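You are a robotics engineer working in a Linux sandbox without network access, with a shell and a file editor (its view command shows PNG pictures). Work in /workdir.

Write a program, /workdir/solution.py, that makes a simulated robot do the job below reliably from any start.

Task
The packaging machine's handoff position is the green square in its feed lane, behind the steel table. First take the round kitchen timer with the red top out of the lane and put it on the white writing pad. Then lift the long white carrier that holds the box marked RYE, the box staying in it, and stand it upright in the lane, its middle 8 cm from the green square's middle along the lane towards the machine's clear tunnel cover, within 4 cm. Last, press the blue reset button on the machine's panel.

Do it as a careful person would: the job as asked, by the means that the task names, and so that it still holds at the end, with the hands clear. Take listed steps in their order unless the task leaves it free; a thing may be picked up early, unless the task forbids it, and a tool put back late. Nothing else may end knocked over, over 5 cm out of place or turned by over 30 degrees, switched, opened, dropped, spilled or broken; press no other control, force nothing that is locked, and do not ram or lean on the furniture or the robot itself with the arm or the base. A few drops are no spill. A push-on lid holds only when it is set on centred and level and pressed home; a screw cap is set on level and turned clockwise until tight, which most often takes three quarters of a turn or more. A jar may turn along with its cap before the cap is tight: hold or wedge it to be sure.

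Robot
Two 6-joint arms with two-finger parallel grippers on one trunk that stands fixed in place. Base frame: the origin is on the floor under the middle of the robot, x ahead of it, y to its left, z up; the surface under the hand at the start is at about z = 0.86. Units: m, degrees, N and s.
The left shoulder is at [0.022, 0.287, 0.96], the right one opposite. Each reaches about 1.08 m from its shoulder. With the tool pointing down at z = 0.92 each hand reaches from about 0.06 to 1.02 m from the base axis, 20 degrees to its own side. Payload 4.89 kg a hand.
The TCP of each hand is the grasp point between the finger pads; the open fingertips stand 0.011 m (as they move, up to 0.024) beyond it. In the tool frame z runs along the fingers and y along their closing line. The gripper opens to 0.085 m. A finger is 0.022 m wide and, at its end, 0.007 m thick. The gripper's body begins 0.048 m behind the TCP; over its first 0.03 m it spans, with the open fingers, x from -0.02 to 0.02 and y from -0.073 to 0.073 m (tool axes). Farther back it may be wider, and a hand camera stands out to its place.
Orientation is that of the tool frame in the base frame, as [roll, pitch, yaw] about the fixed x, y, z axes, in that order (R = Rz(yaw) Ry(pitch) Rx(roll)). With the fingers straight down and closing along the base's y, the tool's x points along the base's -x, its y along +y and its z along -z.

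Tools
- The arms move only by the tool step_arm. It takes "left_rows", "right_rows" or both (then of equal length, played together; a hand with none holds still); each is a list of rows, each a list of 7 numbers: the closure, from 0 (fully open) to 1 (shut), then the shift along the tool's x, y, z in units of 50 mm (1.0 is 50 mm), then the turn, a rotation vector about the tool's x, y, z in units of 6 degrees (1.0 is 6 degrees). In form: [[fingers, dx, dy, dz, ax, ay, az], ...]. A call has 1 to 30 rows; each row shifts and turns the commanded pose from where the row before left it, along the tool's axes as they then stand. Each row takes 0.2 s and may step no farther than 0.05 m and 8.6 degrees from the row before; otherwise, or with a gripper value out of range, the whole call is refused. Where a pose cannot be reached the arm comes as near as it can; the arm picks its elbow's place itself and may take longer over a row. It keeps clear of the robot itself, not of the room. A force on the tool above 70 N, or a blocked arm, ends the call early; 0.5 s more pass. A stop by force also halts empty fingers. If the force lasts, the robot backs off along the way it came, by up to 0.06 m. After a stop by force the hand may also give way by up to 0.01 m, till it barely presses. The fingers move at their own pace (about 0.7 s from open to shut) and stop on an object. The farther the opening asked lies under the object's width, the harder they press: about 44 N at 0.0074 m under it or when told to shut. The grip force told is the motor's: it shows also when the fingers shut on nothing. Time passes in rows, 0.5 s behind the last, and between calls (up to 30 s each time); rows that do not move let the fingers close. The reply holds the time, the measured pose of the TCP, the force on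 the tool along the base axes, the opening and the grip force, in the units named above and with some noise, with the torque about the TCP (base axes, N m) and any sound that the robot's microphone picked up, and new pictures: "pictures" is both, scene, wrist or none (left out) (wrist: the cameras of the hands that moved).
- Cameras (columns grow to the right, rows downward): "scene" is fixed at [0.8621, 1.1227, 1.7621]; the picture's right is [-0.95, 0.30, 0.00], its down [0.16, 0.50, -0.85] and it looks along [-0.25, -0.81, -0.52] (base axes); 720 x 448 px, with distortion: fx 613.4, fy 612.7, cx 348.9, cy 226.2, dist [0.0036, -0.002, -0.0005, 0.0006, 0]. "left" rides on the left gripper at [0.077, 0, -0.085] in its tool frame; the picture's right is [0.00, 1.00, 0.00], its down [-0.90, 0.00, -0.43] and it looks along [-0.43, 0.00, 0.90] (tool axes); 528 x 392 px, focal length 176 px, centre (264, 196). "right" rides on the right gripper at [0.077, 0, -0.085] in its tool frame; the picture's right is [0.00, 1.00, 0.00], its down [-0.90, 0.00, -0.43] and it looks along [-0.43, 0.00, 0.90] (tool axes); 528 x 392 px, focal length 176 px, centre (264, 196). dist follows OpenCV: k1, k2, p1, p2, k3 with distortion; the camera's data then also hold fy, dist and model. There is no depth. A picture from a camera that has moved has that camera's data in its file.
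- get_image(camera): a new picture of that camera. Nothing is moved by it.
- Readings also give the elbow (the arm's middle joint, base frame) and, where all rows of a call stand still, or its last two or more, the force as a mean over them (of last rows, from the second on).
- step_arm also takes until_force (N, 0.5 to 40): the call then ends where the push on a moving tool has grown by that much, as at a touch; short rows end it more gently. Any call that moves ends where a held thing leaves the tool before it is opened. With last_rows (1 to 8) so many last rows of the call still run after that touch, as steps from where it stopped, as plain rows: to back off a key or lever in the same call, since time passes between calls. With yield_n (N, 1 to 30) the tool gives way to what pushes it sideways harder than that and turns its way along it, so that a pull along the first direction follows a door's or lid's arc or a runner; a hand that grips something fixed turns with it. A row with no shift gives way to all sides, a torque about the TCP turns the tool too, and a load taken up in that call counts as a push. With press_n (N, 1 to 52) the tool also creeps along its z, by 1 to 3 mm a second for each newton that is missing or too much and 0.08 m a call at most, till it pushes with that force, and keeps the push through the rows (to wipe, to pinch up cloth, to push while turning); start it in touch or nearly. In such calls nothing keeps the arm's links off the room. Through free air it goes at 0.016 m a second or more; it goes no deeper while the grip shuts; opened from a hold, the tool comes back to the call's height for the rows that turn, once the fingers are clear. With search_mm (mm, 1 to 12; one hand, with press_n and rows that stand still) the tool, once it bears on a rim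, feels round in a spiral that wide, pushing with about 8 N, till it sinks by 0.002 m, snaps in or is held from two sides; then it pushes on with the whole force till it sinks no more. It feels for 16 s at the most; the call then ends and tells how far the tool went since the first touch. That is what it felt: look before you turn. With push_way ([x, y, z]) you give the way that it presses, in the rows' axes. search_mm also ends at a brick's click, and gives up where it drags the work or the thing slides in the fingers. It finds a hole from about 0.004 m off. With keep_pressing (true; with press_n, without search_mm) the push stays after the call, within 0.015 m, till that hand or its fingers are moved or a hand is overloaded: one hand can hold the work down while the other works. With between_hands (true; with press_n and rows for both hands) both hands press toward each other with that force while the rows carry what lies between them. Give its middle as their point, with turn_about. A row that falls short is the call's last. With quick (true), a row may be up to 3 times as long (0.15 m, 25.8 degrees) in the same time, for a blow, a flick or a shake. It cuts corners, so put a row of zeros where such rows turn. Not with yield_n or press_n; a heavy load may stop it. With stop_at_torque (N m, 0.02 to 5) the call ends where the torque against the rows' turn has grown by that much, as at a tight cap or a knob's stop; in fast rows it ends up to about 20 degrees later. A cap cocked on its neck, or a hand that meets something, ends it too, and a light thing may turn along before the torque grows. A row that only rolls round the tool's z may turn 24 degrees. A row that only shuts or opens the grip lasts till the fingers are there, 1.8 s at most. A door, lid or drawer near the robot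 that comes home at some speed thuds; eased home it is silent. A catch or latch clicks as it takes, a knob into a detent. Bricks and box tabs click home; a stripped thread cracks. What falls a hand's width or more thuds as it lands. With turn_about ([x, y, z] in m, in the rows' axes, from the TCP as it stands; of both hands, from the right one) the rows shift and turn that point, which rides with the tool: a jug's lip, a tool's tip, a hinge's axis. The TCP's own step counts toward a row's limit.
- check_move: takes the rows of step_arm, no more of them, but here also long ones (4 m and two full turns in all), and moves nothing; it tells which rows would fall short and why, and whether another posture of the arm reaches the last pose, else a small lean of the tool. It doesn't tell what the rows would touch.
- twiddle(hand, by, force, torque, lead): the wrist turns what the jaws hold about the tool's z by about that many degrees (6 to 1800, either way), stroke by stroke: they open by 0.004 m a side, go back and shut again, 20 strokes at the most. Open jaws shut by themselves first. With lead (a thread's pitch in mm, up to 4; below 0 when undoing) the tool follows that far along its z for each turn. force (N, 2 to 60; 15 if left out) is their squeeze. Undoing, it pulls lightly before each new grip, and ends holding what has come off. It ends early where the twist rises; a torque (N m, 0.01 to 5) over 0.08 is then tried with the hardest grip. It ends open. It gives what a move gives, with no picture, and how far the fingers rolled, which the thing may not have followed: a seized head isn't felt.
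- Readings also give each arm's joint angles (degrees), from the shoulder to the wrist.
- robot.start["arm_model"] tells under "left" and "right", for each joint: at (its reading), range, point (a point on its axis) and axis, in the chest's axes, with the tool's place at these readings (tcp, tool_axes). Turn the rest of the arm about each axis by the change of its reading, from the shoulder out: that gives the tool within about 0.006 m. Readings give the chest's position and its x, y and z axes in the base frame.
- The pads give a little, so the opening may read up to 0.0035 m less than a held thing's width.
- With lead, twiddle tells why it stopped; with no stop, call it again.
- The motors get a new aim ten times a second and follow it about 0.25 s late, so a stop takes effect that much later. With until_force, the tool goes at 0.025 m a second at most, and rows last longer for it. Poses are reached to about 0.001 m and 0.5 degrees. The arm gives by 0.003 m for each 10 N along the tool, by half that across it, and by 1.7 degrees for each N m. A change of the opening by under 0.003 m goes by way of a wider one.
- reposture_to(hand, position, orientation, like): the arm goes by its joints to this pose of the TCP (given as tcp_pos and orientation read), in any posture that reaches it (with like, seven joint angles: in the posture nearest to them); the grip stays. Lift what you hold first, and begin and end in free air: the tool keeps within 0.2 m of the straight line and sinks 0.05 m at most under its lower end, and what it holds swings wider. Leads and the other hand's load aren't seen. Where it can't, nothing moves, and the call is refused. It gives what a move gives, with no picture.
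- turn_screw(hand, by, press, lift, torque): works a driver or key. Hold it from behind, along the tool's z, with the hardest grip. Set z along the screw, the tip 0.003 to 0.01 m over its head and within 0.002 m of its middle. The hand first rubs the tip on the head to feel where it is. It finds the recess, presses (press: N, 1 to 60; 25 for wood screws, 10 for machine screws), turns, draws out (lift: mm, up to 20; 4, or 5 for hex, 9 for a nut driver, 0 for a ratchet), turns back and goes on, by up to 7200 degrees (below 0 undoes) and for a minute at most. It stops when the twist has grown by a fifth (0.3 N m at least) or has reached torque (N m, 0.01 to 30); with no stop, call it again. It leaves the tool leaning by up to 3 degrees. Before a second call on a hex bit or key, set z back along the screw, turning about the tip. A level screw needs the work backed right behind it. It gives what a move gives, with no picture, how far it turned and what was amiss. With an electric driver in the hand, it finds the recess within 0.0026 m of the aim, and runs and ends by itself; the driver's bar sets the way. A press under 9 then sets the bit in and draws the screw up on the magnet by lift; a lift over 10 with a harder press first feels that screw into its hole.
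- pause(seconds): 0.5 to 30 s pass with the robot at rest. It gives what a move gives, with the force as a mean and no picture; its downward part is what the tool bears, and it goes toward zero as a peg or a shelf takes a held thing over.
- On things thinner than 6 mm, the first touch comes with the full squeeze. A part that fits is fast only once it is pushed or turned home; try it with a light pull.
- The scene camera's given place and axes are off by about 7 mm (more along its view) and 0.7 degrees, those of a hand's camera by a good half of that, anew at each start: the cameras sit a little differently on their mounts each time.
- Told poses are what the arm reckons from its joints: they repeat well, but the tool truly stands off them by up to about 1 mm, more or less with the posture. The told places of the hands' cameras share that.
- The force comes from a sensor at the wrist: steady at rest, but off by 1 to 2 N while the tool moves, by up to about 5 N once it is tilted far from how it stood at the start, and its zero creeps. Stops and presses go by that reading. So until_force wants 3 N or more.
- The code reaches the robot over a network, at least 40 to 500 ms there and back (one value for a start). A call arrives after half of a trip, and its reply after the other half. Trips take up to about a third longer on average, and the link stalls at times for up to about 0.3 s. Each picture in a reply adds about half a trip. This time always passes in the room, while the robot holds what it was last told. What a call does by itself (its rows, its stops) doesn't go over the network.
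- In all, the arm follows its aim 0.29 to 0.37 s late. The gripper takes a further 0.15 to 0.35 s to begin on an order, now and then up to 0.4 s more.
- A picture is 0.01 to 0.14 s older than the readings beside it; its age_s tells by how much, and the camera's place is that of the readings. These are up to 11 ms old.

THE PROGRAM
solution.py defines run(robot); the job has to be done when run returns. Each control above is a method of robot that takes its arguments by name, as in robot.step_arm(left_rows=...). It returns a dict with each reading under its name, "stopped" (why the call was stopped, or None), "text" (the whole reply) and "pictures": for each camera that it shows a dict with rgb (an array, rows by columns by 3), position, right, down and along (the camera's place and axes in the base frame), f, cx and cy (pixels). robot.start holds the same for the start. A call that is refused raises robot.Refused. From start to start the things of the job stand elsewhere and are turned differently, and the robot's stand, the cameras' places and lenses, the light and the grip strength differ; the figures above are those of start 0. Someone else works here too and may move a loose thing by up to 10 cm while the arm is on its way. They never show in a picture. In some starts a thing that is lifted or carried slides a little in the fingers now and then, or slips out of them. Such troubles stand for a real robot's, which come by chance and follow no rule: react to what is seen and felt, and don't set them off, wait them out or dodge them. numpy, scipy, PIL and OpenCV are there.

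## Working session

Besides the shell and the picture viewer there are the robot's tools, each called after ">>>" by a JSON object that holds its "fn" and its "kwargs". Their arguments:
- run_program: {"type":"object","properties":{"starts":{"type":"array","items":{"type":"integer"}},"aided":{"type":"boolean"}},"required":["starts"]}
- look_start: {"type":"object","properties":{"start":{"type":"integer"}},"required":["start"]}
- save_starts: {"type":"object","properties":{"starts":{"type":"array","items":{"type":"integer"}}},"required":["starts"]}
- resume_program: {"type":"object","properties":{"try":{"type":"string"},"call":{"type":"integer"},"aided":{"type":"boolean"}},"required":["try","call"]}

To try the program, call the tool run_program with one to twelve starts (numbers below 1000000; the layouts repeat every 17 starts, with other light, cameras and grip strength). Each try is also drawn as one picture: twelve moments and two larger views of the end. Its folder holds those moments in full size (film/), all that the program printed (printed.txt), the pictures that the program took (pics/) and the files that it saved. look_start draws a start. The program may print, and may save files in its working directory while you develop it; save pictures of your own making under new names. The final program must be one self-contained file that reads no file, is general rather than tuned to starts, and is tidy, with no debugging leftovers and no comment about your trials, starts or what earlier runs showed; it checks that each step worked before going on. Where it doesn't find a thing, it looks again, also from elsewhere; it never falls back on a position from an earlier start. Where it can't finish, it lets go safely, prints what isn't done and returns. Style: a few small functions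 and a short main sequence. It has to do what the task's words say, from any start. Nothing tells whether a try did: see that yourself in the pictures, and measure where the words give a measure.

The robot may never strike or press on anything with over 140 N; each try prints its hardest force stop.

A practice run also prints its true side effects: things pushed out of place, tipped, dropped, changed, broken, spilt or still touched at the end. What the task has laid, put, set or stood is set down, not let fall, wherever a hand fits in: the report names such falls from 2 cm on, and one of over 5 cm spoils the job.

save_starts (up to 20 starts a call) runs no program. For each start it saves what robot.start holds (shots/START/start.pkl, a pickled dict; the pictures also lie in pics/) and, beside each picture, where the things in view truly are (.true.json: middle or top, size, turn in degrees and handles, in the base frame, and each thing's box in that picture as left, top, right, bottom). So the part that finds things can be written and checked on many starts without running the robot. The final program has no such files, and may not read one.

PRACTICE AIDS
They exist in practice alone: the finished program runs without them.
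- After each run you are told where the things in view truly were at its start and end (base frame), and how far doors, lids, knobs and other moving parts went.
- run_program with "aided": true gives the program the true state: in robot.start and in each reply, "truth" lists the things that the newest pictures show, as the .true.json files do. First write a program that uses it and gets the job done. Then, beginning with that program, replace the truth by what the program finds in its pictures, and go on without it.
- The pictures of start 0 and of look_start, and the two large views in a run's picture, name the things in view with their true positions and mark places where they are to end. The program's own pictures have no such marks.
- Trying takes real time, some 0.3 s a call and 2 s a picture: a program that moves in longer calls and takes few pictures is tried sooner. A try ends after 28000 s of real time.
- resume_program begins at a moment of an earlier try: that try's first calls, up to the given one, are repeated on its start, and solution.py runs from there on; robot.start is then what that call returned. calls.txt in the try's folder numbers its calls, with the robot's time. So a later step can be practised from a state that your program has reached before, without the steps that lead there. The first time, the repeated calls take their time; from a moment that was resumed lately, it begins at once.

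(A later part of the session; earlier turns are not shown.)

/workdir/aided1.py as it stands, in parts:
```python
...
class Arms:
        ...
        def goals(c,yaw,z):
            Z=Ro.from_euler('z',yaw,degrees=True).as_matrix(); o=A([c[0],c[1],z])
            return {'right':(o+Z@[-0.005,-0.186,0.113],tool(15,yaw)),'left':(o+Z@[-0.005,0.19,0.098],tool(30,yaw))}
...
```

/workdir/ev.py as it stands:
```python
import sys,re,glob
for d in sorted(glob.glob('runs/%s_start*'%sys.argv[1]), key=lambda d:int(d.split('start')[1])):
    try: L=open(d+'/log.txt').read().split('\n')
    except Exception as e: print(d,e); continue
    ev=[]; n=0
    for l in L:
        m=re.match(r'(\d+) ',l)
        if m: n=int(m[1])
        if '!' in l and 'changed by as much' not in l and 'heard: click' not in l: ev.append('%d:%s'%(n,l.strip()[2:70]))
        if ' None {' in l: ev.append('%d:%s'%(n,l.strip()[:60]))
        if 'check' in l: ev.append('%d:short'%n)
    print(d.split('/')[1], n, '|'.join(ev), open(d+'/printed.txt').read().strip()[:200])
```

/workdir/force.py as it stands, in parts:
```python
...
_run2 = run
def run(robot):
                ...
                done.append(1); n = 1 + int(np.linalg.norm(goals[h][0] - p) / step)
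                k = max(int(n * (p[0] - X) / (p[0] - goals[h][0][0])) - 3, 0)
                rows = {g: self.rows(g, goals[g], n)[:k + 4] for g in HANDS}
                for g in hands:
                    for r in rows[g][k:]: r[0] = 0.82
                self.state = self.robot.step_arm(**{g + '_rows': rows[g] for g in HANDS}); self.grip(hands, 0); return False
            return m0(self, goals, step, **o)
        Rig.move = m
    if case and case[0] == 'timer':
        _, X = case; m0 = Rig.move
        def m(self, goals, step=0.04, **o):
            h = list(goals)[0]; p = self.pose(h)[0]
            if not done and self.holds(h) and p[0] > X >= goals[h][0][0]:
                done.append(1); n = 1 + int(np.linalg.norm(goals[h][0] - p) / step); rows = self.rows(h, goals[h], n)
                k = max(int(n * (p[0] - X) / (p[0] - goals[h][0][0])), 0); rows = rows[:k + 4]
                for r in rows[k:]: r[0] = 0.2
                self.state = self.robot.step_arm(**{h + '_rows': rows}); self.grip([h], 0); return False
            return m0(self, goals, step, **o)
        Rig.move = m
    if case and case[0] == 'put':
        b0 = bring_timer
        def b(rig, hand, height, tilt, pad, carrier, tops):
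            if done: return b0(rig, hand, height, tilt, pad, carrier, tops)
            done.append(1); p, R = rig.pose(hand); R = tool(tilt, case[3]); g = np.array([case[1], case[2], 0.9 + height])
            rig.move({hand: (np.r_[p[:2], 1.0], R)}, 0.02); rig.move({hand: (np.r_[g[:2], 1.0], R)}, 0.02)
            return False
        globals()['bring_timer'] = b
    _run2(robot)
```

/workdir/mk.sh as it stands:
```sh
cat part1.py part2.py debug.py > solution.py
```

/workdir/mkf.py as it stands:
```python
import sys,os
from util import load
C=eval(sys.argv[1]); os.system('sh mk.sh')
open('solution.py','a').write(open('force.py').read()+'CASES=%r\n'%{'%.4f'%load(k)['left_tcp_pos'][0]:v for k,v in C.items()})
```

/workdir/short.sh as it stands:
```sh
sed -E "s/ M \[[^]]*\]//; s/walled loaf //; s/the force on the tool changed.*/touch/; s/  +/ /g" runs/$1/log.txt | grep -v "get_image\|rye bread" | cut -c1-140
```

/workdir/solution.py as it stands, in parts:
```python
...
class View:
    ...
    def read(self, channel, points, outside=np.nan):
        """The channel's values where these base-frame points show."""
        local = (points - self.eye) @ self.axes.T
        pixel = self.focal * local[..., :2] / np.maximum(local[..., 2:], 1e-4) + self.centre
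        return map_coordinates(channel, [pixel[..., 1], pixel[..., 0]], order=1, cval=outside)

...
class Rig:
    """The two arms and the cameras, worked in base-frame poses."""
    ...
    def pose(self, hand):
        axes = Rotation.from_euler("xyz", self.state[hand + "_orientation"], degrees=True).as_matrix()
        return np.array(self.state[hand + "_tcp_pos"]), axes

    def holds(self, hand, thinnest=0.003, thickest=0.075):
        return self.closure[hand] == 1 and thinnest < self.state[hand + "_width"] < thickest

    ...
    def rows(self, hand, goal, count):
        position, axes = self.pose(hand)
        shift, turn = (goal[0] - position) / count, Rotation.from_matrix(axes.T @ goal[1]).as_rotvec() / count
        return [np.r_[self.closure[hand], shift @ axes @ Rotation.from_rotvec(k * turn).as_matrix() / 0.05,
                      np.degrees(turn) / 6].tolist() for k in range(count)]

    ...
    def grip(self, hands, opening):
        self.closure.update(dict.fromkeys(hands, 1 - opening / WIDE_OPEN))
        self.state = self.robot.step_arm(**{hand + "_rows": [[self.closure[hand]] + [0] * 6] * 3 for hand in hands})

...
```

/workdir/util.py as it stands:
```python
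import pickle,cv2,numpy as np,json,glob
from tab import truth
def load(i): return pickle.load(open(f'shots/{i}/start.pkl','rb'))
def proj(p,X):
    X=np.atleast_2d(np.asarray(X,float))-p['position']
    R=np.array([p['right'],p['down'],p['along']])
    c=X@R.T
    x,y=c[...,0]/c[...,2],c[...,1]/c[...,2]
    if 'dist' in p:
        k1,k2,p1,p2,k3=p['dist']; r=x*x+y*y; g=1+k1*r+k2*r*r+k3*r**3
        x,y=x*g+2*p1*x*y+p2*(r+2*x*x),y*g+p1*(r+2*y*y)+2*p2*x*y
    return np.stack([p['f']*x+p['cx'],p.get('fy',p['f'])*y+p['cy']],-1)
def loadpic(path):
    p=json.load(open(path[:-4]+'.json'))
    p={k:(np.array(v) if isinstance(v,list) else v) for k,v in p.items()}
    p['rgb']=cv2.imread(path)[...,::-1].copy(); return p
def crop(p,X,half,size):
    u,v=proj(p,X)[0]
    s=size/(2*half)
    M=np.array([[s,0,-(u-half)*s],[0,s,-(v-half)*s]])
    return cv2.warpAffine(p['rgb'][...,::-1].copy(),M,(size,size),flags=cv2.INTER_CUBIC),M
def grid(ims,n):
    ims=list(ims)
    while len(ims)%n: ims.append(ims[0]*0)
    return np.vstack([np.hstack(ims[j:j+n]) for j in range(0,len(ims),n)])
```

View /workdir/v/a.png

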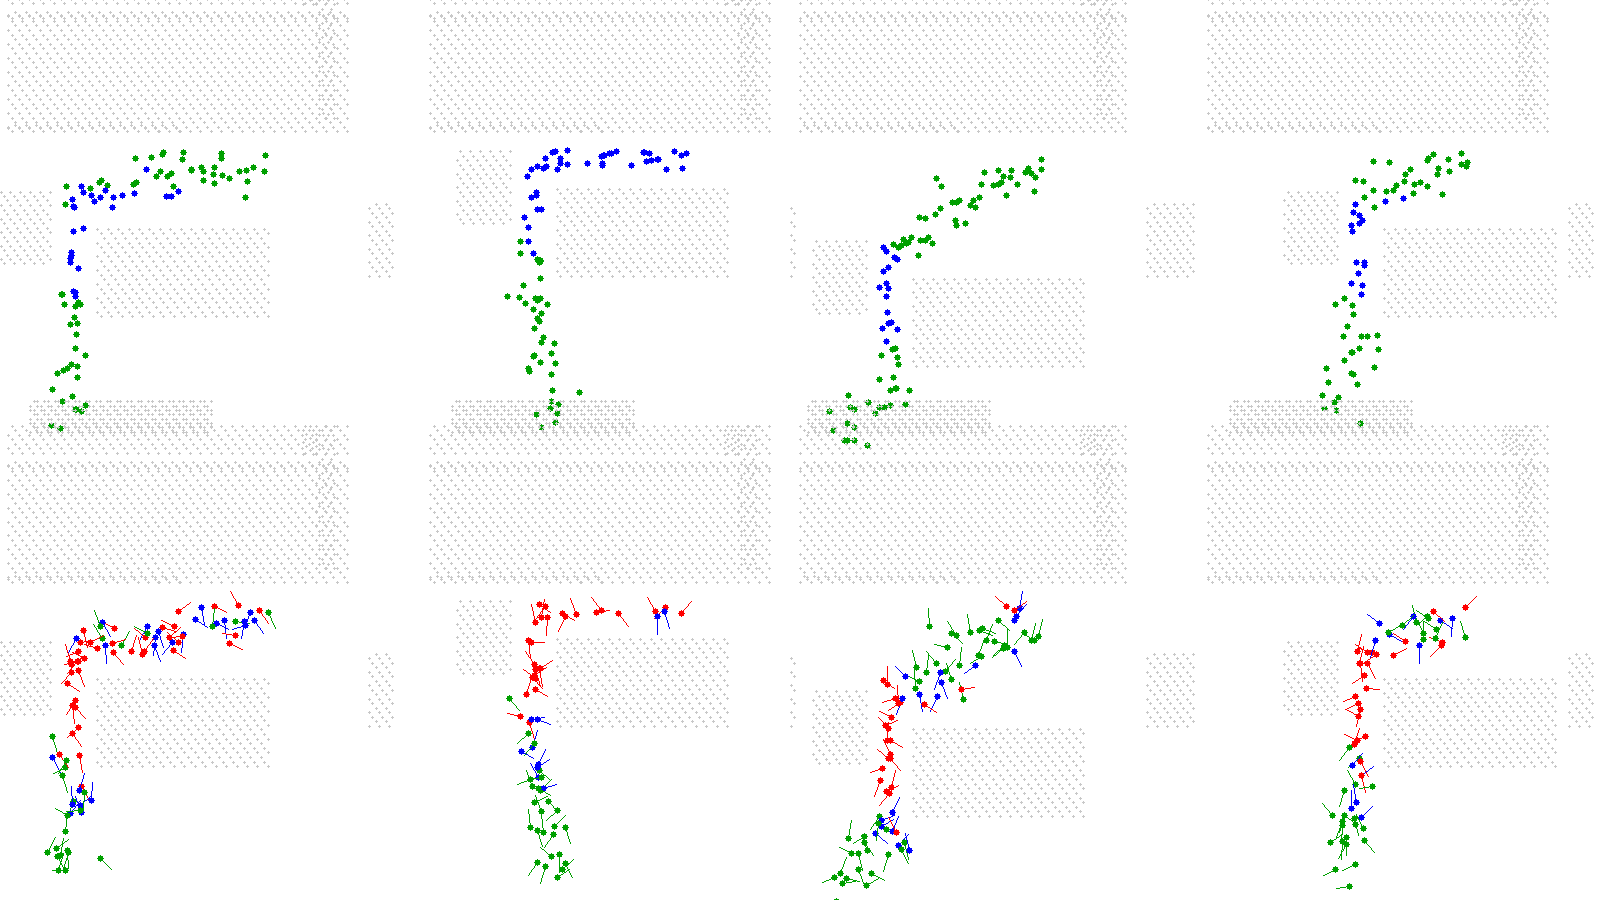

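```bash
cd /workdir && python3 - <<'EOF'
s=open('force.py').read()
a=s.index("    if case and case[0] == 'timer':"); b=s.index("    _run2(robot)")
s=s[:a]+'''    if case and case[0] == 'timer':
        _, i, X = case; m0 = Rig.move
        def m(self, goals, step=0.04, **o):
            h = list(goals)[0]; p = self.pose(h)[0]
            if not done and self.holds(h) and (p[i] - X) * (goals[h][0][i] - X) < 0:
                done.append(1); n = 1 + int(np.linalg.norm(goals[h][0] - p) / step); rows = self.rows(h, goals[h], n)
                k = max(int(n * (p[i] - X) / (p[i] - goals[h][0][i])), 0); rows = rows[:k + 4]
                for r in rows[k:]: r[0] = 0.2
                self.state = self.robot.step_arm(**{h + '_rows': rows}); self.grip([h], 0); return False
            return m0(self, goals, step, **o)
        Rig.move = m
'''+s[b:]
open('force.py','w').write(s)
EOF
python3 mkf.py "{35:('timer',0,0.58),36:('timer',1,-0.2),22:('timer',0,0.80),23:('timer',0,0.79)}"; tail -1 solution.py
```

```text
CASES={'0.4501': ('timer', 0, 0.58), '0.4732': ('timer', 1, -0.2), '0.4394': ('timer', 0, 0.8), '0.4545': ('timer', 0, 0.79)}
```

>>> {"fn": "run_program", "kwargs": {"starts": [35,22], "aided": true}}

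```text
start 35: the program ran to its end; ended at 168 s after 87 calls; force stops 0; side effects: none; picture: runs/016_start35/film.png
truly, at the start (base frame, m): kitchen timer middle [0.915, -0.294, 0.917], turned -124.0 degrees; writing pad middle [0.303, 0.149, 0.864], turned 149.0 degrees; walled loaf carrier middle [0.545, -0.117, 0.929], turned 0.0 degrees; packaging machine handoff position top [0.88, -0.27, 0.9], turned -90.0 degrees; packaging machine reset button middle [1.054, -0.03, 1.04], slid to -0.0 (shut 0.0, open 0.004); small rye bread box middle [0.55, -0.115, 0.92], turned -90.0 degrees; small white bread box middle [0.62, 0.245, 0.915], turned -92.0 degrees
truly, at the end (base frame, m): kitchen timer middle [0.303, 0.149, 0.885], turned -24.0 degrees; writing pad middle [0.303, 0.149, 0.864], turned 149.0 degrees; walled loaf carrier middle [0.878, -0.191, 0.969], turned 0.0 degrees; packaging machine reset button middle [1.054, -0.03, 1.04], slid to -0.0 (shut 0.0, open 0.004); bread block middle [0.6, -0.6, 0.919]; tunnel guard lid middle [0.753, 0.55, 1.039], turned to -0.0 degrees (shut 0.0, open 195.0)
truly, parts that move: packaging machine reset button slides from 0 (shut) to 4 (open) mm: -0 at the start, -0 to 3.5 on the way, -0 at the end; tunnel guard lid turns from 0 (shut) to 195 (open) degrees: -0 at the start, -0 to -0 on the way, -0 at the end; tool drawer slides from 0 (shut) to 360 (open) mm: 0 at the start, 0 to 0 on the way, 0 at the end; dial turns from 0 (shut) to 355 (open) degrees: 0 at the start, 0 to 0.1 on the way, -0 at the end; packaging machine emergency stop slides from 0 (shut) to 8 (open) mm: 0 at the start, 0 to 0 on the way, 0 at the end; feed pusher slides from 0 (shut) to 1280 (open) mm: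 0 at the start, 0 to 0 on the way, 0 at the end; packaging machine start button slides from 0 (shut) to 4 (open) mm: -0 at the start, -0 to -0 on the way, -0 at the end; packaging machine stop button slides from 0 (shut) to 4 (open) mm: -0 at the start, -0 to -0 on the way, -0 at the end

start 22: the program ran to its end; ended at 161 s after 86 calls; force stops 0; side effects: none; picture: runs/016_start22/film.png
truly, at the start (base frame, m): kitchen timer middle [0.917, -0.248, 0.917], turned -19.0 degrees; writing pad middle [0.445, 0.08, 0.864], turned 8.0 degrees; walled loaf carrier middle [0.545, -0.243, 0.929], turned 0.0 degrees; packaging machine handoff position top [0.88, -0.22, 0.9], turned -90.0 degrees; packaging machine reset button middle [1.054, 0.02, 1.04], slid to -0.0 (shut 0.0, open 0.004); small rye bread box middle [0.55, -0.241, 0.92], turned -90.0 degrees; small white bread box middle [0.62, 0.119, 0.915], turned -92.0 degrees; bread block middle [0.6, -0.55, 0.919]
truly, at the end (base frame, m): kitchen timer middle [0.442, 0.082, 0.885], turned -92.0 degrees; writing pad middle [0.445, 0.08, 0.864], turned 8.0 degrees; walled loaf carrier middle [0.878, -0.139, 0.969], turned 0.0 degrees; packaging machine reset button middle [1.054, 0.02, 1.04], slid to -0.0 (shut 0.0, open 0.004); bread block middle [0.6, -0.55, 0.919]; tunnel guard lid middle [0.753, 0.6, 1.039], turned to -0.0 degrees (shut 0.0, open 195.0)
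truly, parts that move: packaging machine reset button slides from 0 (shut) to 4 (open) mm: -0 at the start, -0 to 3.5 on the way, -0 at the end; tunnel guard lid turns from 0 (shut) to 195 (open) degrees: -0 at the start, -0 to -0 on the way, -0 at the end; dial turns from 0 (shut) to 355 (open) degrees: 0 at the start, 0 to 0.1 on the way, 0 at the end; packaging machine emergency stop slides from 0 (shut) to 8 (open) mm: 0 at the start, 0 to 0 on the way, 0 at the end; feed pusher slides from 0 (shut) to 1280 (open) mm: 0 at the start, 0 to 0 on the way, 0 at the end; packaging machine start button slides from 0 (shut) to 4 (open) mm: -0 at the start, -0 to -0 on the way, -0 at the end; packaging machine stop button slides from 0 (shut) to 4 (open) mm: -0 at the start, -0 to -0 on the way, -0 at the end; counter clear button slides from 0 (shut) to 4 (open) mm: -0 at the start, -0 to -0 on the way, -0 at the end
```

```bash
cd /workdir && sh short.sh 016_start35 | sed -n 26,62p; echo; sh short.sh 016_start22 | sed -n 22,64p
```

```text
24 39.4 r [0.6697, 0.1281, 1.0363] [ 180 15 -160] F [1.1, -1.2, -2.0] w 0.0634 26.7
 TRUE kitchen timer [0.669, 0.127, 1.032] -104.0 0
25 41.7 r [0.5105, 0.1276, 1.0356] [-180 15 -160] F [0.7, -1.1, 0.8] w 0.0677 0.1
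 ! heard: thud
 TRUE kitchen timer [0.541, 0.117, 0.877] -103.0 0
26 44.1 r [0.5107, 0.1276, 1.0358] [-180 15 -160] F [0.5, -1.1, -0.1] w 0.0 22.3
27 46.3 r [0.5107, 0.1276, 1.0358] [-180 15 -160] F [0.3, -0.8, 0.2] w 0.085 0.1
28 47.5 r [0.5108, 0.1277, 1.0803] [-180 15 -160] F [0.8, -1.0, -0.3] w 0.085 0.0
29 49.1 r [0.4703, 0.1271, 1.1598] [-180 8 -180] F [-0.2, -0.6, 0.0] w 0.085 0.0
 find_timer [0.5402 0.1164 0.864 0. 0. 0. ] {'timer': [[0.256, 0.389, 0.389, 0.479], [0.991, 0.0, 0.0, 0.0], [0.199, 0.421, 0.259, 0.0]]} ER
31 54.5 r [0.4529, -0.5495, 1.217] [ 179 0 -180] F [-0.3, -0.2, 0.4] w 0.085 0.1
32 57.9 l [0.4997, 0.1165, 1.16] [ 180 8 -180] F [0.0, -0.4, 0.6] w 0.0853 0.0
34 59.8 l [0.5905, 0.116, 1.05] [-180 15 180] F [-0.1, -0.9, -0.4] w 0.0853 0.0
 find_timer [0.5398 0.1181 0.864 0. 0. 0. ] {'timer': [[0.986, 0.0, 0.0, 0.013], [0.138, 0.074, 0.047, 0.434]]} ERR [-1.2 1.1]
 roomy_grip {'room': [0.002, 0.055, 0.0]} 
37 64.5 l [0.5401, 0.1182, 1.0497] [180 0 90] F [0.7, 0.5, 0.3] w 0.0853 0.0
38 70.7 l [0.5401, 0.1181, 0.92] [-180 0 90] F [0.4, -0.1, 0.7] w 0.0853 0.0
 timer_is_at {'at': [0.774, 0.593, 0.521, 0.532, 0.649, 0.862, 0.932, 0.943, 1.103]} 
40 73.0 l [0.5402, 0.1181, 0.9204] [-180 0 90] F [-0.2, 1.1, 0.5] w 0.0616 27.8
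41 75.0 l [0.5392, 0.1184, 1.0496] [-180 0 90] F [0.2, 0.0, -2.0] w 0.0616 27.7
 TRUE kitchen timer [0.539, 0.118, 1.006] -103.0 0
42 78.0 l [0.5395, 0.1176, 1.071] [180 9 160] F [0.5, 0.7, -2.3] w 0.0616 27.5
 TRUE kitchen timer [0.546, 0.116, 1.028] -33.0 8
43 79.0 l [0.5409, 0.1184, 1.07] [180 8 160] F [-0.2, -0.1, -2.1] w 0.0616 27.5
44 81.8 l [0.3026, 0.1473, 1.0814] [-180 8 160] F [1.1, -0.6, -1.4] w 0.0616 27.7
 TRUE kitchen timer [0.309, 0.145, 1.039] -32.0 7
 find_pad [ 0.3024 0.1488 0.868 0. 0. 148.5766] {'pad': [2.18, 1.62]} ERR [-0.6 -0.2]
 roomy_grip {'room': [-0.001, 0.056, 0.0]} 
47 83.7 l [0.3029, 0.1484, 1.0502] [180 0 168] F [0.8, 0.2, -1.3] w 0.0616 27.9
 TRUE kitchen timer [0.304, 0.148, 1.007] -24.0 0
48 85.1 l [0.3026, 0.149, 0.9938] [180 0 169] F [0.1, -0.3, -1.8] w 0.0616 27.9
 TRUE kitchen timer [0.303, 0.149, 0.951] -24.0 0
49 90.6 l [0.3028, 0.149, 0.9287] [180 0 169] F [0.5, 0.8, -1.2] w 0.0616 27.7
 ! stopped in row 24 (left hand): touch
 TRUE kitchen timer [0.304, 0.149, 0.886] -24.0 0
50 92.5 l [0.3026, 0.149, 0.9284] [-180 0 169] F [0.4, -0.1, 0.5] w 0.085 0.2
51 94.7 l [0.3023, 0.1491, 1.0806] [-180 0 169] F [0.5, 0.1, -0.4] w 0.085 0.0

22 30.9 r [0.9128, -0.2487, 1.0345] [-180 15 -160] F [0.3, 0.0, -2.1] w 0.0636 37.3
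 TRUE kitchen timer [0.913, -0.249, 1.031] 1.0 0
23 33.4 r [0.7369, -0.247, 1.0356] [ 180 15 -160] F [0.4, 0.1, 0.2] w 0.068 0.1
 ! heard: thud
 TRUE kitchen timer [0.653, -0.262, 0.891] -89.0 90
24 35.9 r [0.7369, -0.2469, 1.0349] [ 180 15 -160] F [0.6, -0.1, 0.3] w 0.0 30.7
 TRUE kitchen timer [0.653, -0.259, 0.891] -89.0 90
25 38.1 r [0.7369, -0.2468, 1.0349] [ 180 15 -160] F [0.6, -0.4, 0.1] w 0.0853 0.1
26 39.4 r [0.7368, -0.2471, 1.0805] [ 180 15 -160] F [0.6, -0.2, -0.6] w 0.0853 0.1
27 41.1 r [0.697, -0.2472, 1.1598] [-180 8 -180] F [0.4, -0.1, -0.1] w 0.0853 0.1
 find_timer [ 0.6363 -0.2594 0.895 0. 90. 0.1449] {'timer': [[0.072, 0.655, 0.113, 0.001]]} ERR [-16.7 -0.4]
30 43.6 r [0.7858, -0.2587, 1.0498] [180 15 180] F [0.0, -0.3, -0.3] w 0.0853 0.0
 find_timer [ 0.6368 -0.259 0.895 0. 90. 1.7155] {'timer': [[0.179, 0.854, 0.633, 0.0]]} ERR [-16.2 -0. ]
 roomy_grip {'room': [-0.005, 0.03, 55.0]} 
33 47.1 r [0.6673, -0.2586, 1.0504] [-180 -35 -179] F [-0.4, 0.6, -0.6] w 0.0853 0.1
34 54.0 r [0.6668, -0.2586, 0.9037] [-180 -35 -178] F [-1.1, 0.8, -0.2] w 0.0853 0.1
35 55.2 r [0.6665, -0.2586, 0.8937] [-180 -35 -178] F [-1.1, 0.5, -0.4] w 0.0853 0.1
36 57.9 r [0.6666, -0.2585, 0.8939] [-180 -35 -178] F [-1.0, 0.7, -0.6] w 0.062 37.4
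37 60.2 r [0.6663, -0.2602, 1.05] [-180 -35 -178] F [-0.9, 0.7, -2.8] w 0.062 37.6
 TRUE kitchen timer [0.653, -0.26, 1.047] -89.0 90
38 63.3 r [0.6666, -0.2586, 1.0442] [ 180 35 -160] F [0.4, -0.1, -1.9] w 0.062 37.2
 TRUE kitchen timer [0.665, -0.259, 1.031] -51.0 20
39 64.3 r [0.667, -0.2583, 1.0434] [ 180 35 -160] F [0.4, -0.4, -1.9] w 0.062 36.8
40 67.4 r [0.6662, 0.0069, 1.0429] [-180 35 -160] F [0.3, -0.3, -2.3] w 0.062 37.0
 TRUE kitchen timer [0.665, 0.007, 1.03] -52.0 20
41 70.0 r [0.4449, 0.0055, 1.0435] [-180 35 -160] F [1.0, 0.0, -1.4] w 0.062 36.8
 TRUE kitchen timer [0.444, 0.005, 1.03] -52.0 21
42 71.7 r [0.4438, 0.0813, 1.0809] [ 180 35 -160] F [0.5, -0.5, -2.3] w 0.062 37.1
 TRUE kitchen timer [0.442, 0.081, 1.067] -52.0 20
 find_pad [0.4434 0.0801 0.868 0. 0. 8.664 ] {'pad': [1.84, 1.3, 1.05, 0.58]} ERR [-1.6 0.1]
 roomy_grip {'room': [-0.007, 0.03, 40.0]} 
45 74.5 r [0.4432, 0.0802, 1.0507] [-180 40 159] F [0.4, -0.7, -3.2] w 0.062 37.3
 TRUE kitchen timer [0.443, 0.081, 1.037] -92.0 16
46 76.1 r [0.4442, 0.0802, 0.9678] [180 40 158] F [0.5, -0.5, -3.1] w 0.062 36.9
 TRUE kitchen timer [0.444, 0.081, 0.954] -92.0 15
47 81.7 r [0.4431, 0.0803, 0.9056] [-180 40 159] F [0.6, -0.4, -2.1] w 0.0616 36.5
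 ! stopped in row 24 (right hand): touch
 TRUE kitchen timer [0.443, 0.081, 0.892] -92.0 15
48 83.7 r [0.4432, 0.0803, 0.9056] [-180 40 159] F [0.2, -0.4, -1.7] w 0.0848 0.0
 TRUE kitchen timer [0.442, 0.082, 0.885] -92.0 0
49 86.0 r [0.4428, 0.0796, 1.0805] [-180 40 159] F [0.3, -0.6, -2.5] w 0.0848 0.0
50 88.0 r [0.4036, 0.08, 1.1598] [180 8 180] F [0.3, 0.1, -1.0] w 0.0848 0.0
 find_timer [0.4432 0.0825 0.864 0. 0. 0. ] {'timer': [[0.141, 0.189, 0.213, 0.395], [0.993, 0.0, 0.0, 0.0]]} ERR [1.2 0.5]
```

```bash
cd /workdir && python3 mkf.py "{36:('timer',1,-0.2),23:('timer',0,0.805),19:('timer',0,0.80),17:('timer',0,0.795),20:('timer',0,0.81)}"; tail -1 solution.py
```

```text
CASES={'0.4732': ('timer', 1, -0.2), '0.4545': ('timer', 0, 0.805), '0.3841': ('timer', 0, 0.8), '0.3563': ('timer', 0, 0.795), '0.4593': ('timer', 0, 0.81)}
```

>>> {"fn": "run_program", "kwargs": {"starts": [36,23,19,17,20], "aided": true}}

```text
start 36: the program ran to its end; ended at 234 s after 121 calls; force stops 0; side effects: none; picture: runs/017_start36/film.png
truly, at the start (base frame, m): kitchen timer middle [0.911, -0.39, 0.917], turned -118.0 degrees; writing pad middle [0.296, -0.054, 0.864], turned 102.0 degrees; walled loaf carrier middle [0.612, -0.251, 0.929], turned 0.0 degrees; packaging machine handoff position top [0.88, -0.32, 0.9], turned -90.0 degrees; packaging machine reset button middle [1.054, -0.08, 1.04], slid to -0.0 (shut 0.0, open 0.004); small white bread box middle [0.687, 0.11, 0.915], turned -92.0 degrees; small rye bread box middle [0.617, -0.25, 0.92], turned -90.0 degrees
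truly, at the end (base frame, m): kitchen timer middle [0.295, -0.053, 0.885], turned -28.0 degrees; writing pad middle [0.296, -0.054, 0.864], turned 102.0 degrees; walled loaf carrier middle [0.879, -0.243, 0.969], turned 0.0 degrees; packaging machine reset button middle [1.054, -0.08, 1.04], slid to -0.0 (shut 0.0, open 0.004); bread block middle [0.6, -0.65, 0.919]; tunnel guard lid middle [0.753, 0.5, 1.039], turned to -0.0 degrees (shut 0.0, open 195.0)
truly, parts that move: packaging machine reset button slides from 0 (shut) to 4 (open) mm: -0 at the start, -0 to 3.5 on the way, -0 at the end; tunnel guard lid turns from 0 (shut) to 195 (open) degrees: -0 at the start, -0 to -0 on the way, -0 at the end; tool drawer slides from 0 (shut) to 360 (open) mm: 0 at the start, 0 to 0 on the way, 0 at the end; dial turns from 0 (shut) to 355 (open) degrees: 0 at the start, 0 to 0 on the way, 0 at the end; feed pusher slides from 0 (shut) to 1280 (open) mm: 0 at the start, 0 to 0 on the way, 0 at the end; packaging machine emergency stop slides from 0 (shut) to 8 (open) mm: 0 at the start, 0 to 0 on the way, 0 at the end; packaging machine start button slides from 0 (shut) to 4 (open) mm: -0 at the start, -0 to -0 on the way, -0 at the end; packaging machine stop button slides from 0 (shut) to 4 (open) mm: -0 at the start, -0 to -0 on the way, -0 at the end

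start 23: the program ran to its end; ended at 151 s after 85 calls; force stops 0; side effects: none; picture: runs/017_start23/film.png
truly, at the start (base frame, m): kitchen timer middle [0.873, -0.218, 0.917], turned 16.0 degrees; writing pad middle [0.454, 0.077, 0.864], turned 8.0 degrees; walled loaf carrier middle [0.545, -0.256, 0.929], turned 0.0 degrees; packaging machine handoff position top [0.88, -0.27, 0.9], turned -90.0 degrees; packaging machine reset button middle [1.054, -0.03, 1.04], slid to -0.0 (shut 0.0, open 0.004); small rye bread box middle [0.55, -0.254, 0.92], turned -90.0 degrees; small white bread box middle [0.62, 0.106, 0.915], turned -92.0 degrees
truly, at the end (base frame, m): kitchen timer middle [0.451, 0.078, 0.885], turned -44.0 degrees; writing pad middle [0.454, 0.077, 0.864], turned 8.0 degrees; walled loaf carrier middle [0.877, -0.189, 0.969], turned 1.0 degrees; packaging machine reset button middle [1.054, -0.03, 1.04], slid to -0.0 (shut 0.0, open 0.004); bread block middle [0.6, -0.6, 0.919]
truly, parts that move: packaging machine reset button slides from 0 (shut) to 4 (open) mm: -0 at the start, -0 to 3.5 on the way, -0 at the end; tunnel guard lid turns from 0 (shut) to 195 (open) degrees: -0 at the start, -0 to -0 on the way, -0 at the end; dial turns from 0 (shut) to 355 (open) degrees: 0 at the start, 0 to 0.1 on the way, 0.1 at the end; packaging machine emergency stop slides from 0 (shut) to 8 (open) mm: 0 at the start, 0 to 0 on the way, 0 at the end; feed pusher slides from 0 (shut) to 1280 (open) mm: 0 at the start, 0 to 0 on the way, 0 at the end; packaging machine start button slides from 0 (shut) to 4 (open) mm: -0 at the start, -0 to -0 on the way, -0 at the end; packaging machine stop button slides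 from 0 (shut) to 4 (open) mm: -0 at the start, -0 to -0 on the way, -0 at the end; counter clear button slides from 0 (shut) to 4 (open) mm: -0 at the start, -0 to -0 on the way, -0 at the end

start 19: the program ran to its end; ended at 191 s after 95 calls; force stops 0; side effects: none; picture: runs/017_start19/film.png
truly, at the start (base frame, m): kitchen timer middle [0.911, -0.39, 0.917], turned -118.0 degrees; writing pad middle [0.296, -0.054, 0.864], turned 102.0 degrees; walled loaf carrier middle [0.612, -0.251, 0.929], turned 0.0 degrees; packaging machine handoff position top [0.88, -0.32, 0.9], turned -90.0 degrees; packaging machine reset button middle [1.054, -0.08, 1.04], slid to -0.0 (shut 0.0, open 0.004); small rye bread box middle [0.617, -0.25, 0.92], turned -90.0 degrees
truly, at the end (base frame, m): kitchen timer middle [0.298, -0.054, 0.885], turned -23.0 degrees; writing pad middle [0.296, -0.054, 0.864], turned 102.0 degrees; walled loaf carrier middle [0.879, -0.24, 0.969], turned 0.0 degrees; packaging machine reset button middle [1.054, -0.08, 1.04], slid to -0.0 (shut 0.0, open 0.004); bread block middle [0.6, -0.65, 0.919]
truly, parts that move: packaging machine reset button slides from 0 (shut) to 4 (open) mm: -0 at the start, -0 to 3.3 on the way, -0 at the end; tunnel guard lid turns from 0 (shut) to 195 (open) degrees: -0 at the start, -0 to -0 on the way, -0 at the end; tool drawer slides from 0 (shut) to 360 (open) mm: 0 at the start, 0 to 0 on the way, 0 at the end; dial turns from 0 (shut) to 355 (open) degrees: 0 at the start, 0 to 0.3 on the way, 0.3 at the end; feed pusher slides from 0 (shut) to 1280 (open) mm: 0 at the start, 0 to 0 on the way, 0 at the end; packaging machine emergency stop slides from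 0 (shut) to 8 (open) mm: 0 at the start, 0 to 0 on the way, 0 at the end; packaging machine start button slides from 0 (shut) to 4 (open) mm: -0 at the start, -0 to -0 on the way, -0 at the end; packaging machine stop button slides from 0 (shut) to 4 (open) mm: -0 at the start, -0 to -0 on the way, -0 at the end

start 17: the program ran to its end; ended at 150 s after 84 calls; force stops 0; side effects: none; picture: runs/017_start17/film.png
truly, at the start (base frame, m): kitchen timer middle [0.909, -0.264, 0.917], turned -173.0 degrees; writing pad middle [0.28, 0.215, 0.864], turned 8.0 degrees; walled loaf carrier middle [0.462, -0.151, 0.929], turned 0.0 degrees; packaging machine handoff position top [0.88, -0.22, 0.9], turned -90.0 degrees; packaging machine reset button middle [1.054, 0.02, 1.04], slid to -0.0 (shut 0.0, open 0.004); small rye bread box middle [0.467, -0.15, 0.92], turned -90.0 degrees; small white bread box middle [0.537, 0.21, 0.915], turned -92.0 degrees; bread block middle [0.6, -0.55, 0.919]
truly, at the end (base frame, m): kitchen timer middle [0.281, 0.214, 0.885], turned -124.0 degrees; writing pad middle [0.28, 0.215, 0.864], turned 8.0 degrees; walled loaf carrier middle [0.877, -0.141, 0.969], turned 0.0 degrees; packaging machine reset button middle [1.054, 0.02, 1.04], slid to -0.0 (shut 0.0, open 0.004); bread block middle [0.6, -0.55, 0.919]; tunnel guard lid middle [0.753, 0.6, 1.039], turned to -0.0 degrees (shut 0.0, open 195.0)
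truly, parts that move: packaging machine reset button slides from 0 (shut) to 4 (open) mm: -0 at the start, -0 to 3.3 on the way, -0 at the end; tunnel guard lid turns from 0 (shut) to 195 (open) degrees: -0 at the start, -0 to -0 on the way, -0 at the end; dial turns from 0 (shut) to 355 (open) degrees: 0 at the start, 0 to 0.3 on the way, 0.3 at the end; packaging machine emergency stop slides from 0 (shut) to 8 (open) mm: 0 at the start, 0 to 0 on the way, 0 at the end; feed pusher slides from 0 (shut) to 1280 (open) mm: 0 at the start, 0 to 0 on the way, 0 at the end; packaging machine start button slides from 0 (shut) to 4 (open) mm: -0 at the start, -0 to -0 on the way, -0 at the end; packaging machine stop button slides from 0 (shut) to 4 (open) mm: -0 at the start, -0 to -0 on the way, -0 at the end; counter clear button slides from 0 (shut) to 4 (open) mm: -0 at the start, -0 to -0 on the way, -0 at the end

start 20: the program ran to its end; ended at 220 s after 122 calls; force stops 0; side effects: none; picture: runs/017_start20/film.png
truly, at the start (base frame, m): kitchen timer middle [0.909, -0.341, 0.917], turned 132.0 degrees; writing pad middle [0.322, -0.007, 0.864], turned -113.0 degrees; walled loaf carrier middle [0.545, -0.315, 0.929], turned 0.0 degrees; packaging machine handoff position top [0.88, -0.27, 0.9], turned -90.0 degrees; packaging machine reset button middle [1.054, -0.03, 1.04], slid to -0.0 (shut 0.0, open 0.004); small rye bread box middle [0.55, -0.313, 0.92], turned -90.0 degrees; small white bread box middle [0.62, 0.047, 0.915], turned -92.0 degrees
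truly, at the end (base frame, m): kitchen timer middle [0.333, -0.02, 0.885], turned 73.0 degrees; writing pad middle [0.322, -0.007, 0.864], turned -113.0 degrees; walled loaf carrier middle [0.879, -0.193, 0.969], turned 0.0 degrees; packaging machine handoff position top [0.88, -0.27, 0.9], turned -90.0 degrees; packaging machine reset button middle [1.054, -0.03, 1.04], slid to -0.0 (shut 0.0, open 0.004); bread block middle [0.6, -0.6, 0.919]; tunnel guard lid middle [0.753, 0.55, 1.039], turned to -0.0 degrees (shut 0.0, open 195.0)
truly, parts that move: packaging machine reset button slides from 0 (shut) to 4 (open) mm: -0 at the start, -0 to 3.6 on the way, -0 at the end; tunnel guard lid turns from 0 (shut) to 195 (open) degrees: -0 at the start, -0 to -0 on the way, -0 at the end; tool drawer slides from 0 (shut) to 360 (open) mm: 0 at the start, 0 to 0 on the way, 0 at the end; dial turns from 0 (shut) to 355 (open) degrees: 0 at the start, 0 to 1.3 on the way, 1 at the end; packaging machine emergency stop slides from 0 (shut) to 8 (open) mm: 0 at the start, 0 to 0 on the way, 0 at the end; feed pusher slides from 0 (shut) to 1280 (open) mm: 0 at the start, 0 to 0 on the way, 0 at the end; packaging machine start button slides from 0 (shut) to 4 (open) mm: -0 at the start, -0 to -0 on the way, -0 at the end; packaging machine stop button slides from 0 (shut) to 4 (open) mm: -0 at the start, -0 to -0 on the way, -0 at the end
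```

```bash
cd /workdir && python3 ev.py 017; for s in 36 23 19 17 20; do echo $s $(grep "roomy_grip" runs/017_start$s/log.txt | sed "s/.*: //; s/}//" | tr '\n' ' '); done; sh short.sh 017_start20 | sed -n 24,62p | cut -c1-110; echo; grep -v "get_image\|rye bread" runs/017_start36/log.txt | sed -E 's/  +/ /g; s/walled loaf //' | awk '$1>=68 || p {p=1; print}' | tail -100 | head -64 | cut -c1-125
```

```text
017_start17 84 23:heard: thud 
017_start19 95 34:heard: thud 
017_start20 122 34:heard: thud|42:find_timer None {}|75:find_pad None {'pad': []} 
017_start23 85 23:heard: thud 
017_start36 121 35:heard: thud 
36 [-0.01, 0.021, 35.0] [-0.003, 0.021, 15.0] [0.0, 0.055, -12.0] [0.0, 0.054, -12.0]
23 [-0.014, 0.021, 15.0] [-0.005, 0.03, 55.0] [-0.007, 0.029, 40.0]
19 [-0.01, 0.021, 35.0] [-0.003, 0.021, 15.0] [1.016, 0.03, -70.0] [-0.002, 0.03, -50.0]
17 [-0.014, 0.021, 15.0] [-0.002, 0.03, -70.0] [-0.002, 0.03, -50.0]
20 [-0.01, 0.021, 35.0] [-0.014, 0.021, 15.0] [0.013, 0.03, -115.0] [-0.002, 0.03, -50.0] [-0.002, 0.03, -70.0] [-0.002, 0.03, -50.0]
 find_timer [ 0.8679 -0.31 0.9 0. 0. 0. ] {'timer': [[0.955, 0.0, 0.0, 0.005]]} ERR [ 1.9 -2. ]
25 35.8 r [0.9153, -0.3103, 1.051] [ 180 15 -180] F [0.3, 1.0, 0.4] w 0.0852 0.0
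 find_timer [ 0.8665 -0.3089 0.9 0. 0. 0. ] {'timer': [[0.955, 0.0, 0.0, 0.001]]} ERR [ 0.5 -0.9]
 roomy_grip {'room': [-0.014, 0.021, 15.0]} 
28 39.4 r [0.8667, -0.3094, 1.0089] [ 180 15 -180] F [-0.1, 0.6, 0.5] w 0.0852 0.1
29 43.8 r [0.8657, -0.3088, 0.9214] [-180 15 -180] F [-0.4, 1.0, 0.7] w 0.0852 0.0
 timer_is_at {'at': [1.036, 0.957, 0.899, 0.939, 1.071, 1.071, 1.021, 1.021, 0.934]} 
31 46.7 r [0.8656, -0.3086, 0.9219] [-180 15 -180] F [-0.2, 0.5, 0.8] w 0.062 22.1
32 48.2 r [0.8662, -0.3086, 1.0098] [-180 15 -180] F [-0.8, 0.3, -1.4] w 0.062 22.1
 TRUE kitchen timer [0.867, -0.309, 1.005] 132.0 0
33 49.6 r [0.8656, -0.3091, 1.0362] [-180 15 -160] F [-0.1, 0.9, -1.9] w 0.062 22.8
 TRUE kitchen timer [0.866, -0.309, 1.031] 152.0 0
34 51.6 r [0.7362, -0.3088, 1.0356] [-180 15 -160] F [-0.5, 0.1, 0.4] w 0.0684 0.0
 ! heard: thud
 TRUE kitchen timer [0.664, -0.346, 0.891] 84.0 90
35 54.0 r [0.7364, -0.3087, 1.0354] [ 180 15 -160] F [-0.4, 0.7, 0.1] w 0.0 18.2
 TRUE kitchen timer [0.664, -0.348, 0.891] 85.0 90
36 56.4 r [0.7364, -0.3087, 1.0355] [ 180 15 -160] F [-0.1, 0.9, 0.2] w 0.0852 0.0
37 57.5 r [0.7361, -0.3086, 1.0801] [ 180 15 -160] F [-0.5, 0.0, 0.7] w 0.0852 0.1
38 59.1 r [0.6965, -0.3093, 1.1591] [ 180 8 -180] F [-0.1, 0.2, 0.1] w 0.0852 0.1
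 find_timer [ 0.6804 -0.3514 0.895 0. 90. 174.4881] {'timer': [[0.177, 0.663, 0.754, 0.339]]} ERR [16.4 -3.4]
41 61.7 r [0.6309, -0.3419, 1.0508] [-180 15 180] F [-0.4, 0.3, 1.1] w 0.0852 0.0
 find_timer None {} 
 roomy_grip {'room': [0.013, 0.03, -115.0]} 
44 64.3 r [0.6504, -0.3474, 1.0498] [180 -25 174] F [1.3, -1.0, 1.3] w 0.0852 0.0
45 71.0 r [0.65, -0.3485, 0.9011] [-180 -25 175] F [0.6, -1.4, 0.9] w 0.0852 0.1
46 72.0 r [0.6503, -0.3486, 0.8954] [-180 -25 175] F [1.5, -1.0, 1.0] w 0.0852 0.1
47 74.0 r [0.6503, -0.3485, 0.8956] [-180 -25 175] F [1.4, -1.1, 0.8] w 0.062 23.0
 TRUE kitchen timer [0.664, -0.35, 0.891] 86.0 90
48 76.2 r [0.6498, -0.3488, 1.0509] [-180 -25 175] F [0.9, -1.8, -1.5] w 0.062 22.6
 TRUE kitchen timer [0.664, -0.35, 1.046] 86.0 90
49 78.1 r [0.6501, -0.348, 1.0438] [-180 8 -160] F [-0.2, -0.3, -0.9] w 0.062 22.7
 TRUE kitchen timer [0.663, -0.343, 1.047] 121.0 123
50 79.1 r [0.6503, -0.349, 1.0446] [-180 8 -160] F [0.0, -0.2, -1.2] w 0.062 22.6
51 82.3 r [0.6487, -0.0697, 1.0446] [ 180 8 -160] F [0.0, -0.1, -0.7] w 0.062 22.5
 TRUE kitchen timer [0.662, -0.065, 1.047] 121.0 122
52 85.0 r [0.419, -0.0723, 1.045] [ 180 8 -160] F [-0.5, 0.7, -0.8] w 0.062 22.8
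 TRUE kitchen timer [0.432, -0.067, 1.047] 121.0 121
53 86.8 r [0.3214, -0.009, 1.08] [ 180 8 -160] F [-0.3, -0.4, -1.2] w 0.062 22.1

72 134.2 l [0.6083, -0.0621, 0.9564] [180 30 180] F [-1.0, -3.9, -0.5] M [0.05, -0.65, 0.06] w 0.0082 44.2
72 134.2 r [0.6082, -0.4364, 0.9682] [180 15 180] F [-0.4, 2.6, 2.7] M [0.07, 0.5, -0.01] w 0.0082 43.5
73 135.9 l [0.6076, -0.0616, 0.9878] [177 30 179] F [-0.9, -0.9, -13.2] M [1.89, -0.09, 0.28] w 0.0088 43.9
73 135.9 r [0.6092, -0.4378, 1.0038] [179 16 180] F [-0.1, -0.3, 1.8] M [0.74, -0.07, -0.02] w 0.0088 43.5
 TRUE carrier [0.613, -0.249, 0.946] 0.0 4
74 137.3 l [0.6072, -0.0611, 0.9854] [176 30 178] F [-0.6, -0.8, -11.0] M [1.09, 0.01, 0.2] w 0.0085 43.6
74 137.3 r [0.6086, -0.4374, 1.0011] [178 15 180] F [-0.8, 0.0, 1.8] M [0.74, 0.01, 0.03] w 0.0085 43.1
 ! stopped in row 3 (right hand): the force on the tool changed by as much as was asked; the commanded pose now l
 TRUE carrier [0.612, -0.248, 0.944] 0.0 4
75 140.0 l [0.6071, -0.0623, 0.9591] [-180 30 -180] F [-1.1, -3.0, -7.8] M [0.81, -0.22, 0.1] w 0.0082 43.8
 ! stopped in row 9 (left hand): the force on the tool changed by as much as was asked; the commanded pose now li
 TRUE carrier [0.612, -0.252, 0.93] 0.0 0
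76 141.4 r [0.6088, -0.437, 1.0008] [ 180 15 -180] F [-0.4, 0.5, 0.9] M [0.12, -0.03, 0.12] w 0.0082 43.6
 ! stopped in row 3 (right hand): the force on the tool changed by as much as was asked; the commanded pose now l
77 143.6 l [0.6073, -0.0622, 0.9595] [-180 30 -180] F [-1.0, -1.0, -0.6] M [0.1, -0.17, 0.08] w 0.0275 0.1
77 143.6 r [0.6088, -0.437, 1.0008] [ 180 15 -180] F [-0.2, -0.5, 0.8] M [0.05, 0.06, 0.04] w 0.0275 0.0
78 145.5 l [0.6067, -0.0618, 1.08] [-180 30 -180] F [-1.6, -1.0, -0.7] M [0.11, -0.23, 0.07] w 0.0275 0.0
78 145.5 r [0.6087, -0.4358, 1.0801] [ 180 15 -180] F [-0.2, -0.9, 0.9] M [0.11, 0.04, 0.02] w 0.0275 0.0
79 146.7 l [0.6089, -0.0643, 1.0506] [ 180 30 -180] F [-1.3, -1.4, -0.8] M [0.16, -0.21, 0.11] w 0.0275 0.1
79 146.7 r [0.6095, -0.4377, 1.0638] [-180 15 -180] F [0.3, 0.5, 0.7] M [-0.08, 0.1, 0.0] w 0.0275 0.0
 find_carrier [ 0.6127 -0.2526 0.86 0. 0. 0.1705] {'rye': [0.238, 0.228], 'carrier': [0.431, 0.431, 0.431]} ERR [ 0.7 -0.6]
82 150.8 l [0.6081, -0.0633, 1.0246] [-180 30 -180] F [-1.4, -1.3, 0.0] M [0.13, -0.19, 0.12] w 0.0275 0.1
82 150.8 r [0.609, -0.4382, 1.0373] [ 180 15 -180] F [0.0, -0.3, 0.9] M [0.03, 0.08, 0.01] w 0.0275 0.1
83 154.5 l [0.6081, -0.0635, 0.9546] [ 180 30 -180] F [-1.0, -1.0, -0.7] M [0.09, -0.18, 0.1] w 0.0275 0.0
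83 154.5 r [0.6096, -0.4384, 0.9677] [ 180 15 -180] F [0.2, 0.2, 1.4] M [-0.03, 0.12, 0.01] w 0.0275 0.0
84 156.7 l [0.6082, -0.0634, 0.9546] [ 180 30 -180] F [-0.4, -1.4, -0.7] M [0.09, -0.23, 0.16] w 0.0082 43.6
84 156.7 r [0.6094, -0.4381, 0.9679] [ 180 15 -180] F [-1.3, 1.9, 1.6] M [0.1, 0.12, 0.03] w 0.0082 43.7
85 158.2 l [0.608, -0.0638, 0.9913] [-180 30 -180] F [-1.2, -1.0, -0.8] M [0.04, -0.15, 0.17] w 0.0092 7.4
85 158.2 r [0.6099, -0.4377, 1.002] [-176 15 -179] F [0.6, 0.9, -10.4] M [-1.56, 0.08, 0.07] w 0.0085 43.4
 TRUE carrier [0.613, -0.256, 0.948] 0.0 5
86 159.7 l [0.6084, -0.0637, 0.9884] [-178 30 -178] F [-0.5, -1.4, -0.1] M [-0.55, -0.42, 0.17] w 0.0085 43.8
86 159.7 r [0.6101, -0.4383, 0.9947] [-176 15 -179] F [-0.4, 0.0, -7.1] M [-0.53, 0.04, 0.02] w 0.0082 43.8
 ! stopped in row 3 (left hand): the force on the tool changed by as much as was asked; the commanded pose now li
 TRUE carrier [0.613, -0.256, 0.943] 0.0 4
87 161.2 l [0.608, -0.0636, 0.9883] [-177 30 -178] F [-1.6, -1.2, -0.4] M [-0.22, -0.21, 0.15] w 0.0085 43.4
 ! stopped in row 3 (left hand): the force on the tool changed by as much as was asked; the commanded pose now li
88 163.6 r [0.6101, -0.4386, 0.9725] [-179 15 -180] F [0.2, -0.6, -3.7] M [0.25, 0.12, -0.02] w 0.0082 44.0
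 ! stopped in row 8 (right hand): the force on the tool changed by as much as was asked; the commanded pose now l
 TRUE carrier [0.613, -0.254, 0.931] 0.0 1
89 165.8 l [0.6078, -0.0639, 0.9884] [-179 30 -179] F [-1.4, -1.4, -0.6] M [0.14, -0.23, 0.11] w 0.0275 0.1
89 165.8 r [0.6103, -0.4385, 0.9732] [-178 15 -179] F [-0.3, -0.1, 0.7] M [0.01, 0.02, 0.01] w 0.0275 0.2
 TRUE carrier [0.613, -0.254, 0.929] 0.0 0
90 167.7 l [0.6071, -0.0639, 1.0792] [-179 30 -179] F [-1.2, -1.2, -1.1] M [0.13, -0.24, 0.09] w 0.0275 0.0
90 167.7 r [0.6096, -0.4384, 1.0796] [-178 15 -179] F [-0.3, 0.1, 1.2] M [-0.01, 0.03, -0.01] w 0.0275 0.1
91 168.9 l [0.6093, -0.064, 1.0512] [ 180 30 -180] F [-1.4, -1.5, -0.3] M [0.17, -0.2, 0.11] w 0.0275 0.1
91 168.9 r [0.6099, -0.4374, 1.0636] [-180 15 -180] F [-0.5, 0.1, 1.5] M [-0.02, 0.06, 0.0] w 0.0275 0.0
 find_carrier [ 0.6131 -0.2548 0.86 0. 0. 0.3773] {'rye': [0.237, 0.227], 'carrier': [0.43, 0.43, 0.43]} ERR [ 0.1 -0.8]
94 173.1 l [0.6073, -0.0653, 1.0239] [-180 30 -180] F [-1.3, -1.3, -0.4] M [0.14, -0.18, 0.11] w 0.0275 0.0
94 173.1 r [0.6104, -0.4398, 1.0378] [-180 15 -180] F [-0.8, 0.4, 0.9] M [-0.06, -0.05, 0.01] w 0.0275 0.1
95 176.8 l [0.6089, -0.0655, 0.9558] [ 180 30 -179] F [-1.2, -1.5, -0.1] M [0.16, -0.17, 0.13] w 0.0275 0.1
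95 176.8 r [0.6101, -0.4398, 0.9681] [ 180 15 -179] F [0.0, 0.0, 1.0] M [0.0, 0.05, 0.01] w 0.0275 0.1
96 179.0 l [0.6089, -0.0652, 0.9557] [ 180 30 -180] F [-1.1, 0.2, 0.1] M [0.21, 0.14, 0.02] w 0.0082 43.8
96 179.0 r [0.61, -0.4397, 0.9683] [ 180 15 -180] F [-1.0, 1.2, 1.0] M [-0.15, -0.32, -0.18] w 0.0082 43.7
97 180.5 l [0.6079, -0.066, 0.9891] [ 180 30 -179] F [-0.9, 0.9, -6.3] M [0.05, 0.0, 0.16] w 0.0082 44.1
97 180.5 r [0.6109, -0.44, 1.0025] [-180 15 -179] F [-0.8, -1.6, -5.4] M [0.05, -0.23, 0.04] w 0.0082 43.6
 TRUE carrier [0.613, -0.255, 0.963] 1.0 0
98 181.6 l [0.6108, -0.0496, 0.9902] [-180 30 180] F [-1.0, 0.3, -5.8] M [0.25, 0.02, 0.29] w 0.0082 43.4
98 181.6 r [0.6081, -0.424, 1.0026] [-180 15 180] F [-0.2, -1.9, -3.9] M [0.02, -0.13, -0.01] w 0.0082 44.1
 TRUE carrier [0.613, -0.239, 0.964] 0.0 0
99 183.3 l [0.6836, -0.0503, 0.9899] [-180 30 180] F [-1.4, 1.9, -5.6] M [0.21, -0.1, 0.15] w 0.0082 43.6
99 183.3 r [0.6807, -0.425, 1.0031] [-180 15 180] F [-0.9, -3.0, -4.5] M [-0.12, -0.18, -0.07] w 0.0082 44.1
 TRUE carrier [0.686, -0.24, 0.963] 0.0 0
100 185.3 l [0.6844, -0.051, 1.0704] [180 30 180] F [-0.4, 2.1, -5.9] M [0.23, -0.18, 0.21] w 0.0082 44.2
100 185.3 r [0.6808, -0.4254, 1.0828] [180 15 180] F [-0.7, -3.6, -4.8] M [-0.14, 0.02, 0.09] w 0.0082 44.1
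```

```bash
cd /workdir && python3 mkf.py "{21:('carrier',['left'],0.75),24:('carrier',['right'],0.868),25:('carrier',['left'],0.868),26:('carrier',['right'],0.82),27:('carrier',['left'],0.82)}"; tail -1 solution.py
```

```text
CASES={'0.5366': ('carrier', ['left'], 0.75), '0.4577': ('carrier', ['right'], 0.868), '0.4893': ('carrier', ['left'], 0.868), '0.4569': ('carrier', ['right'], 0.82), '0.5322': ('carrier', ['left'], 0.82)}
```

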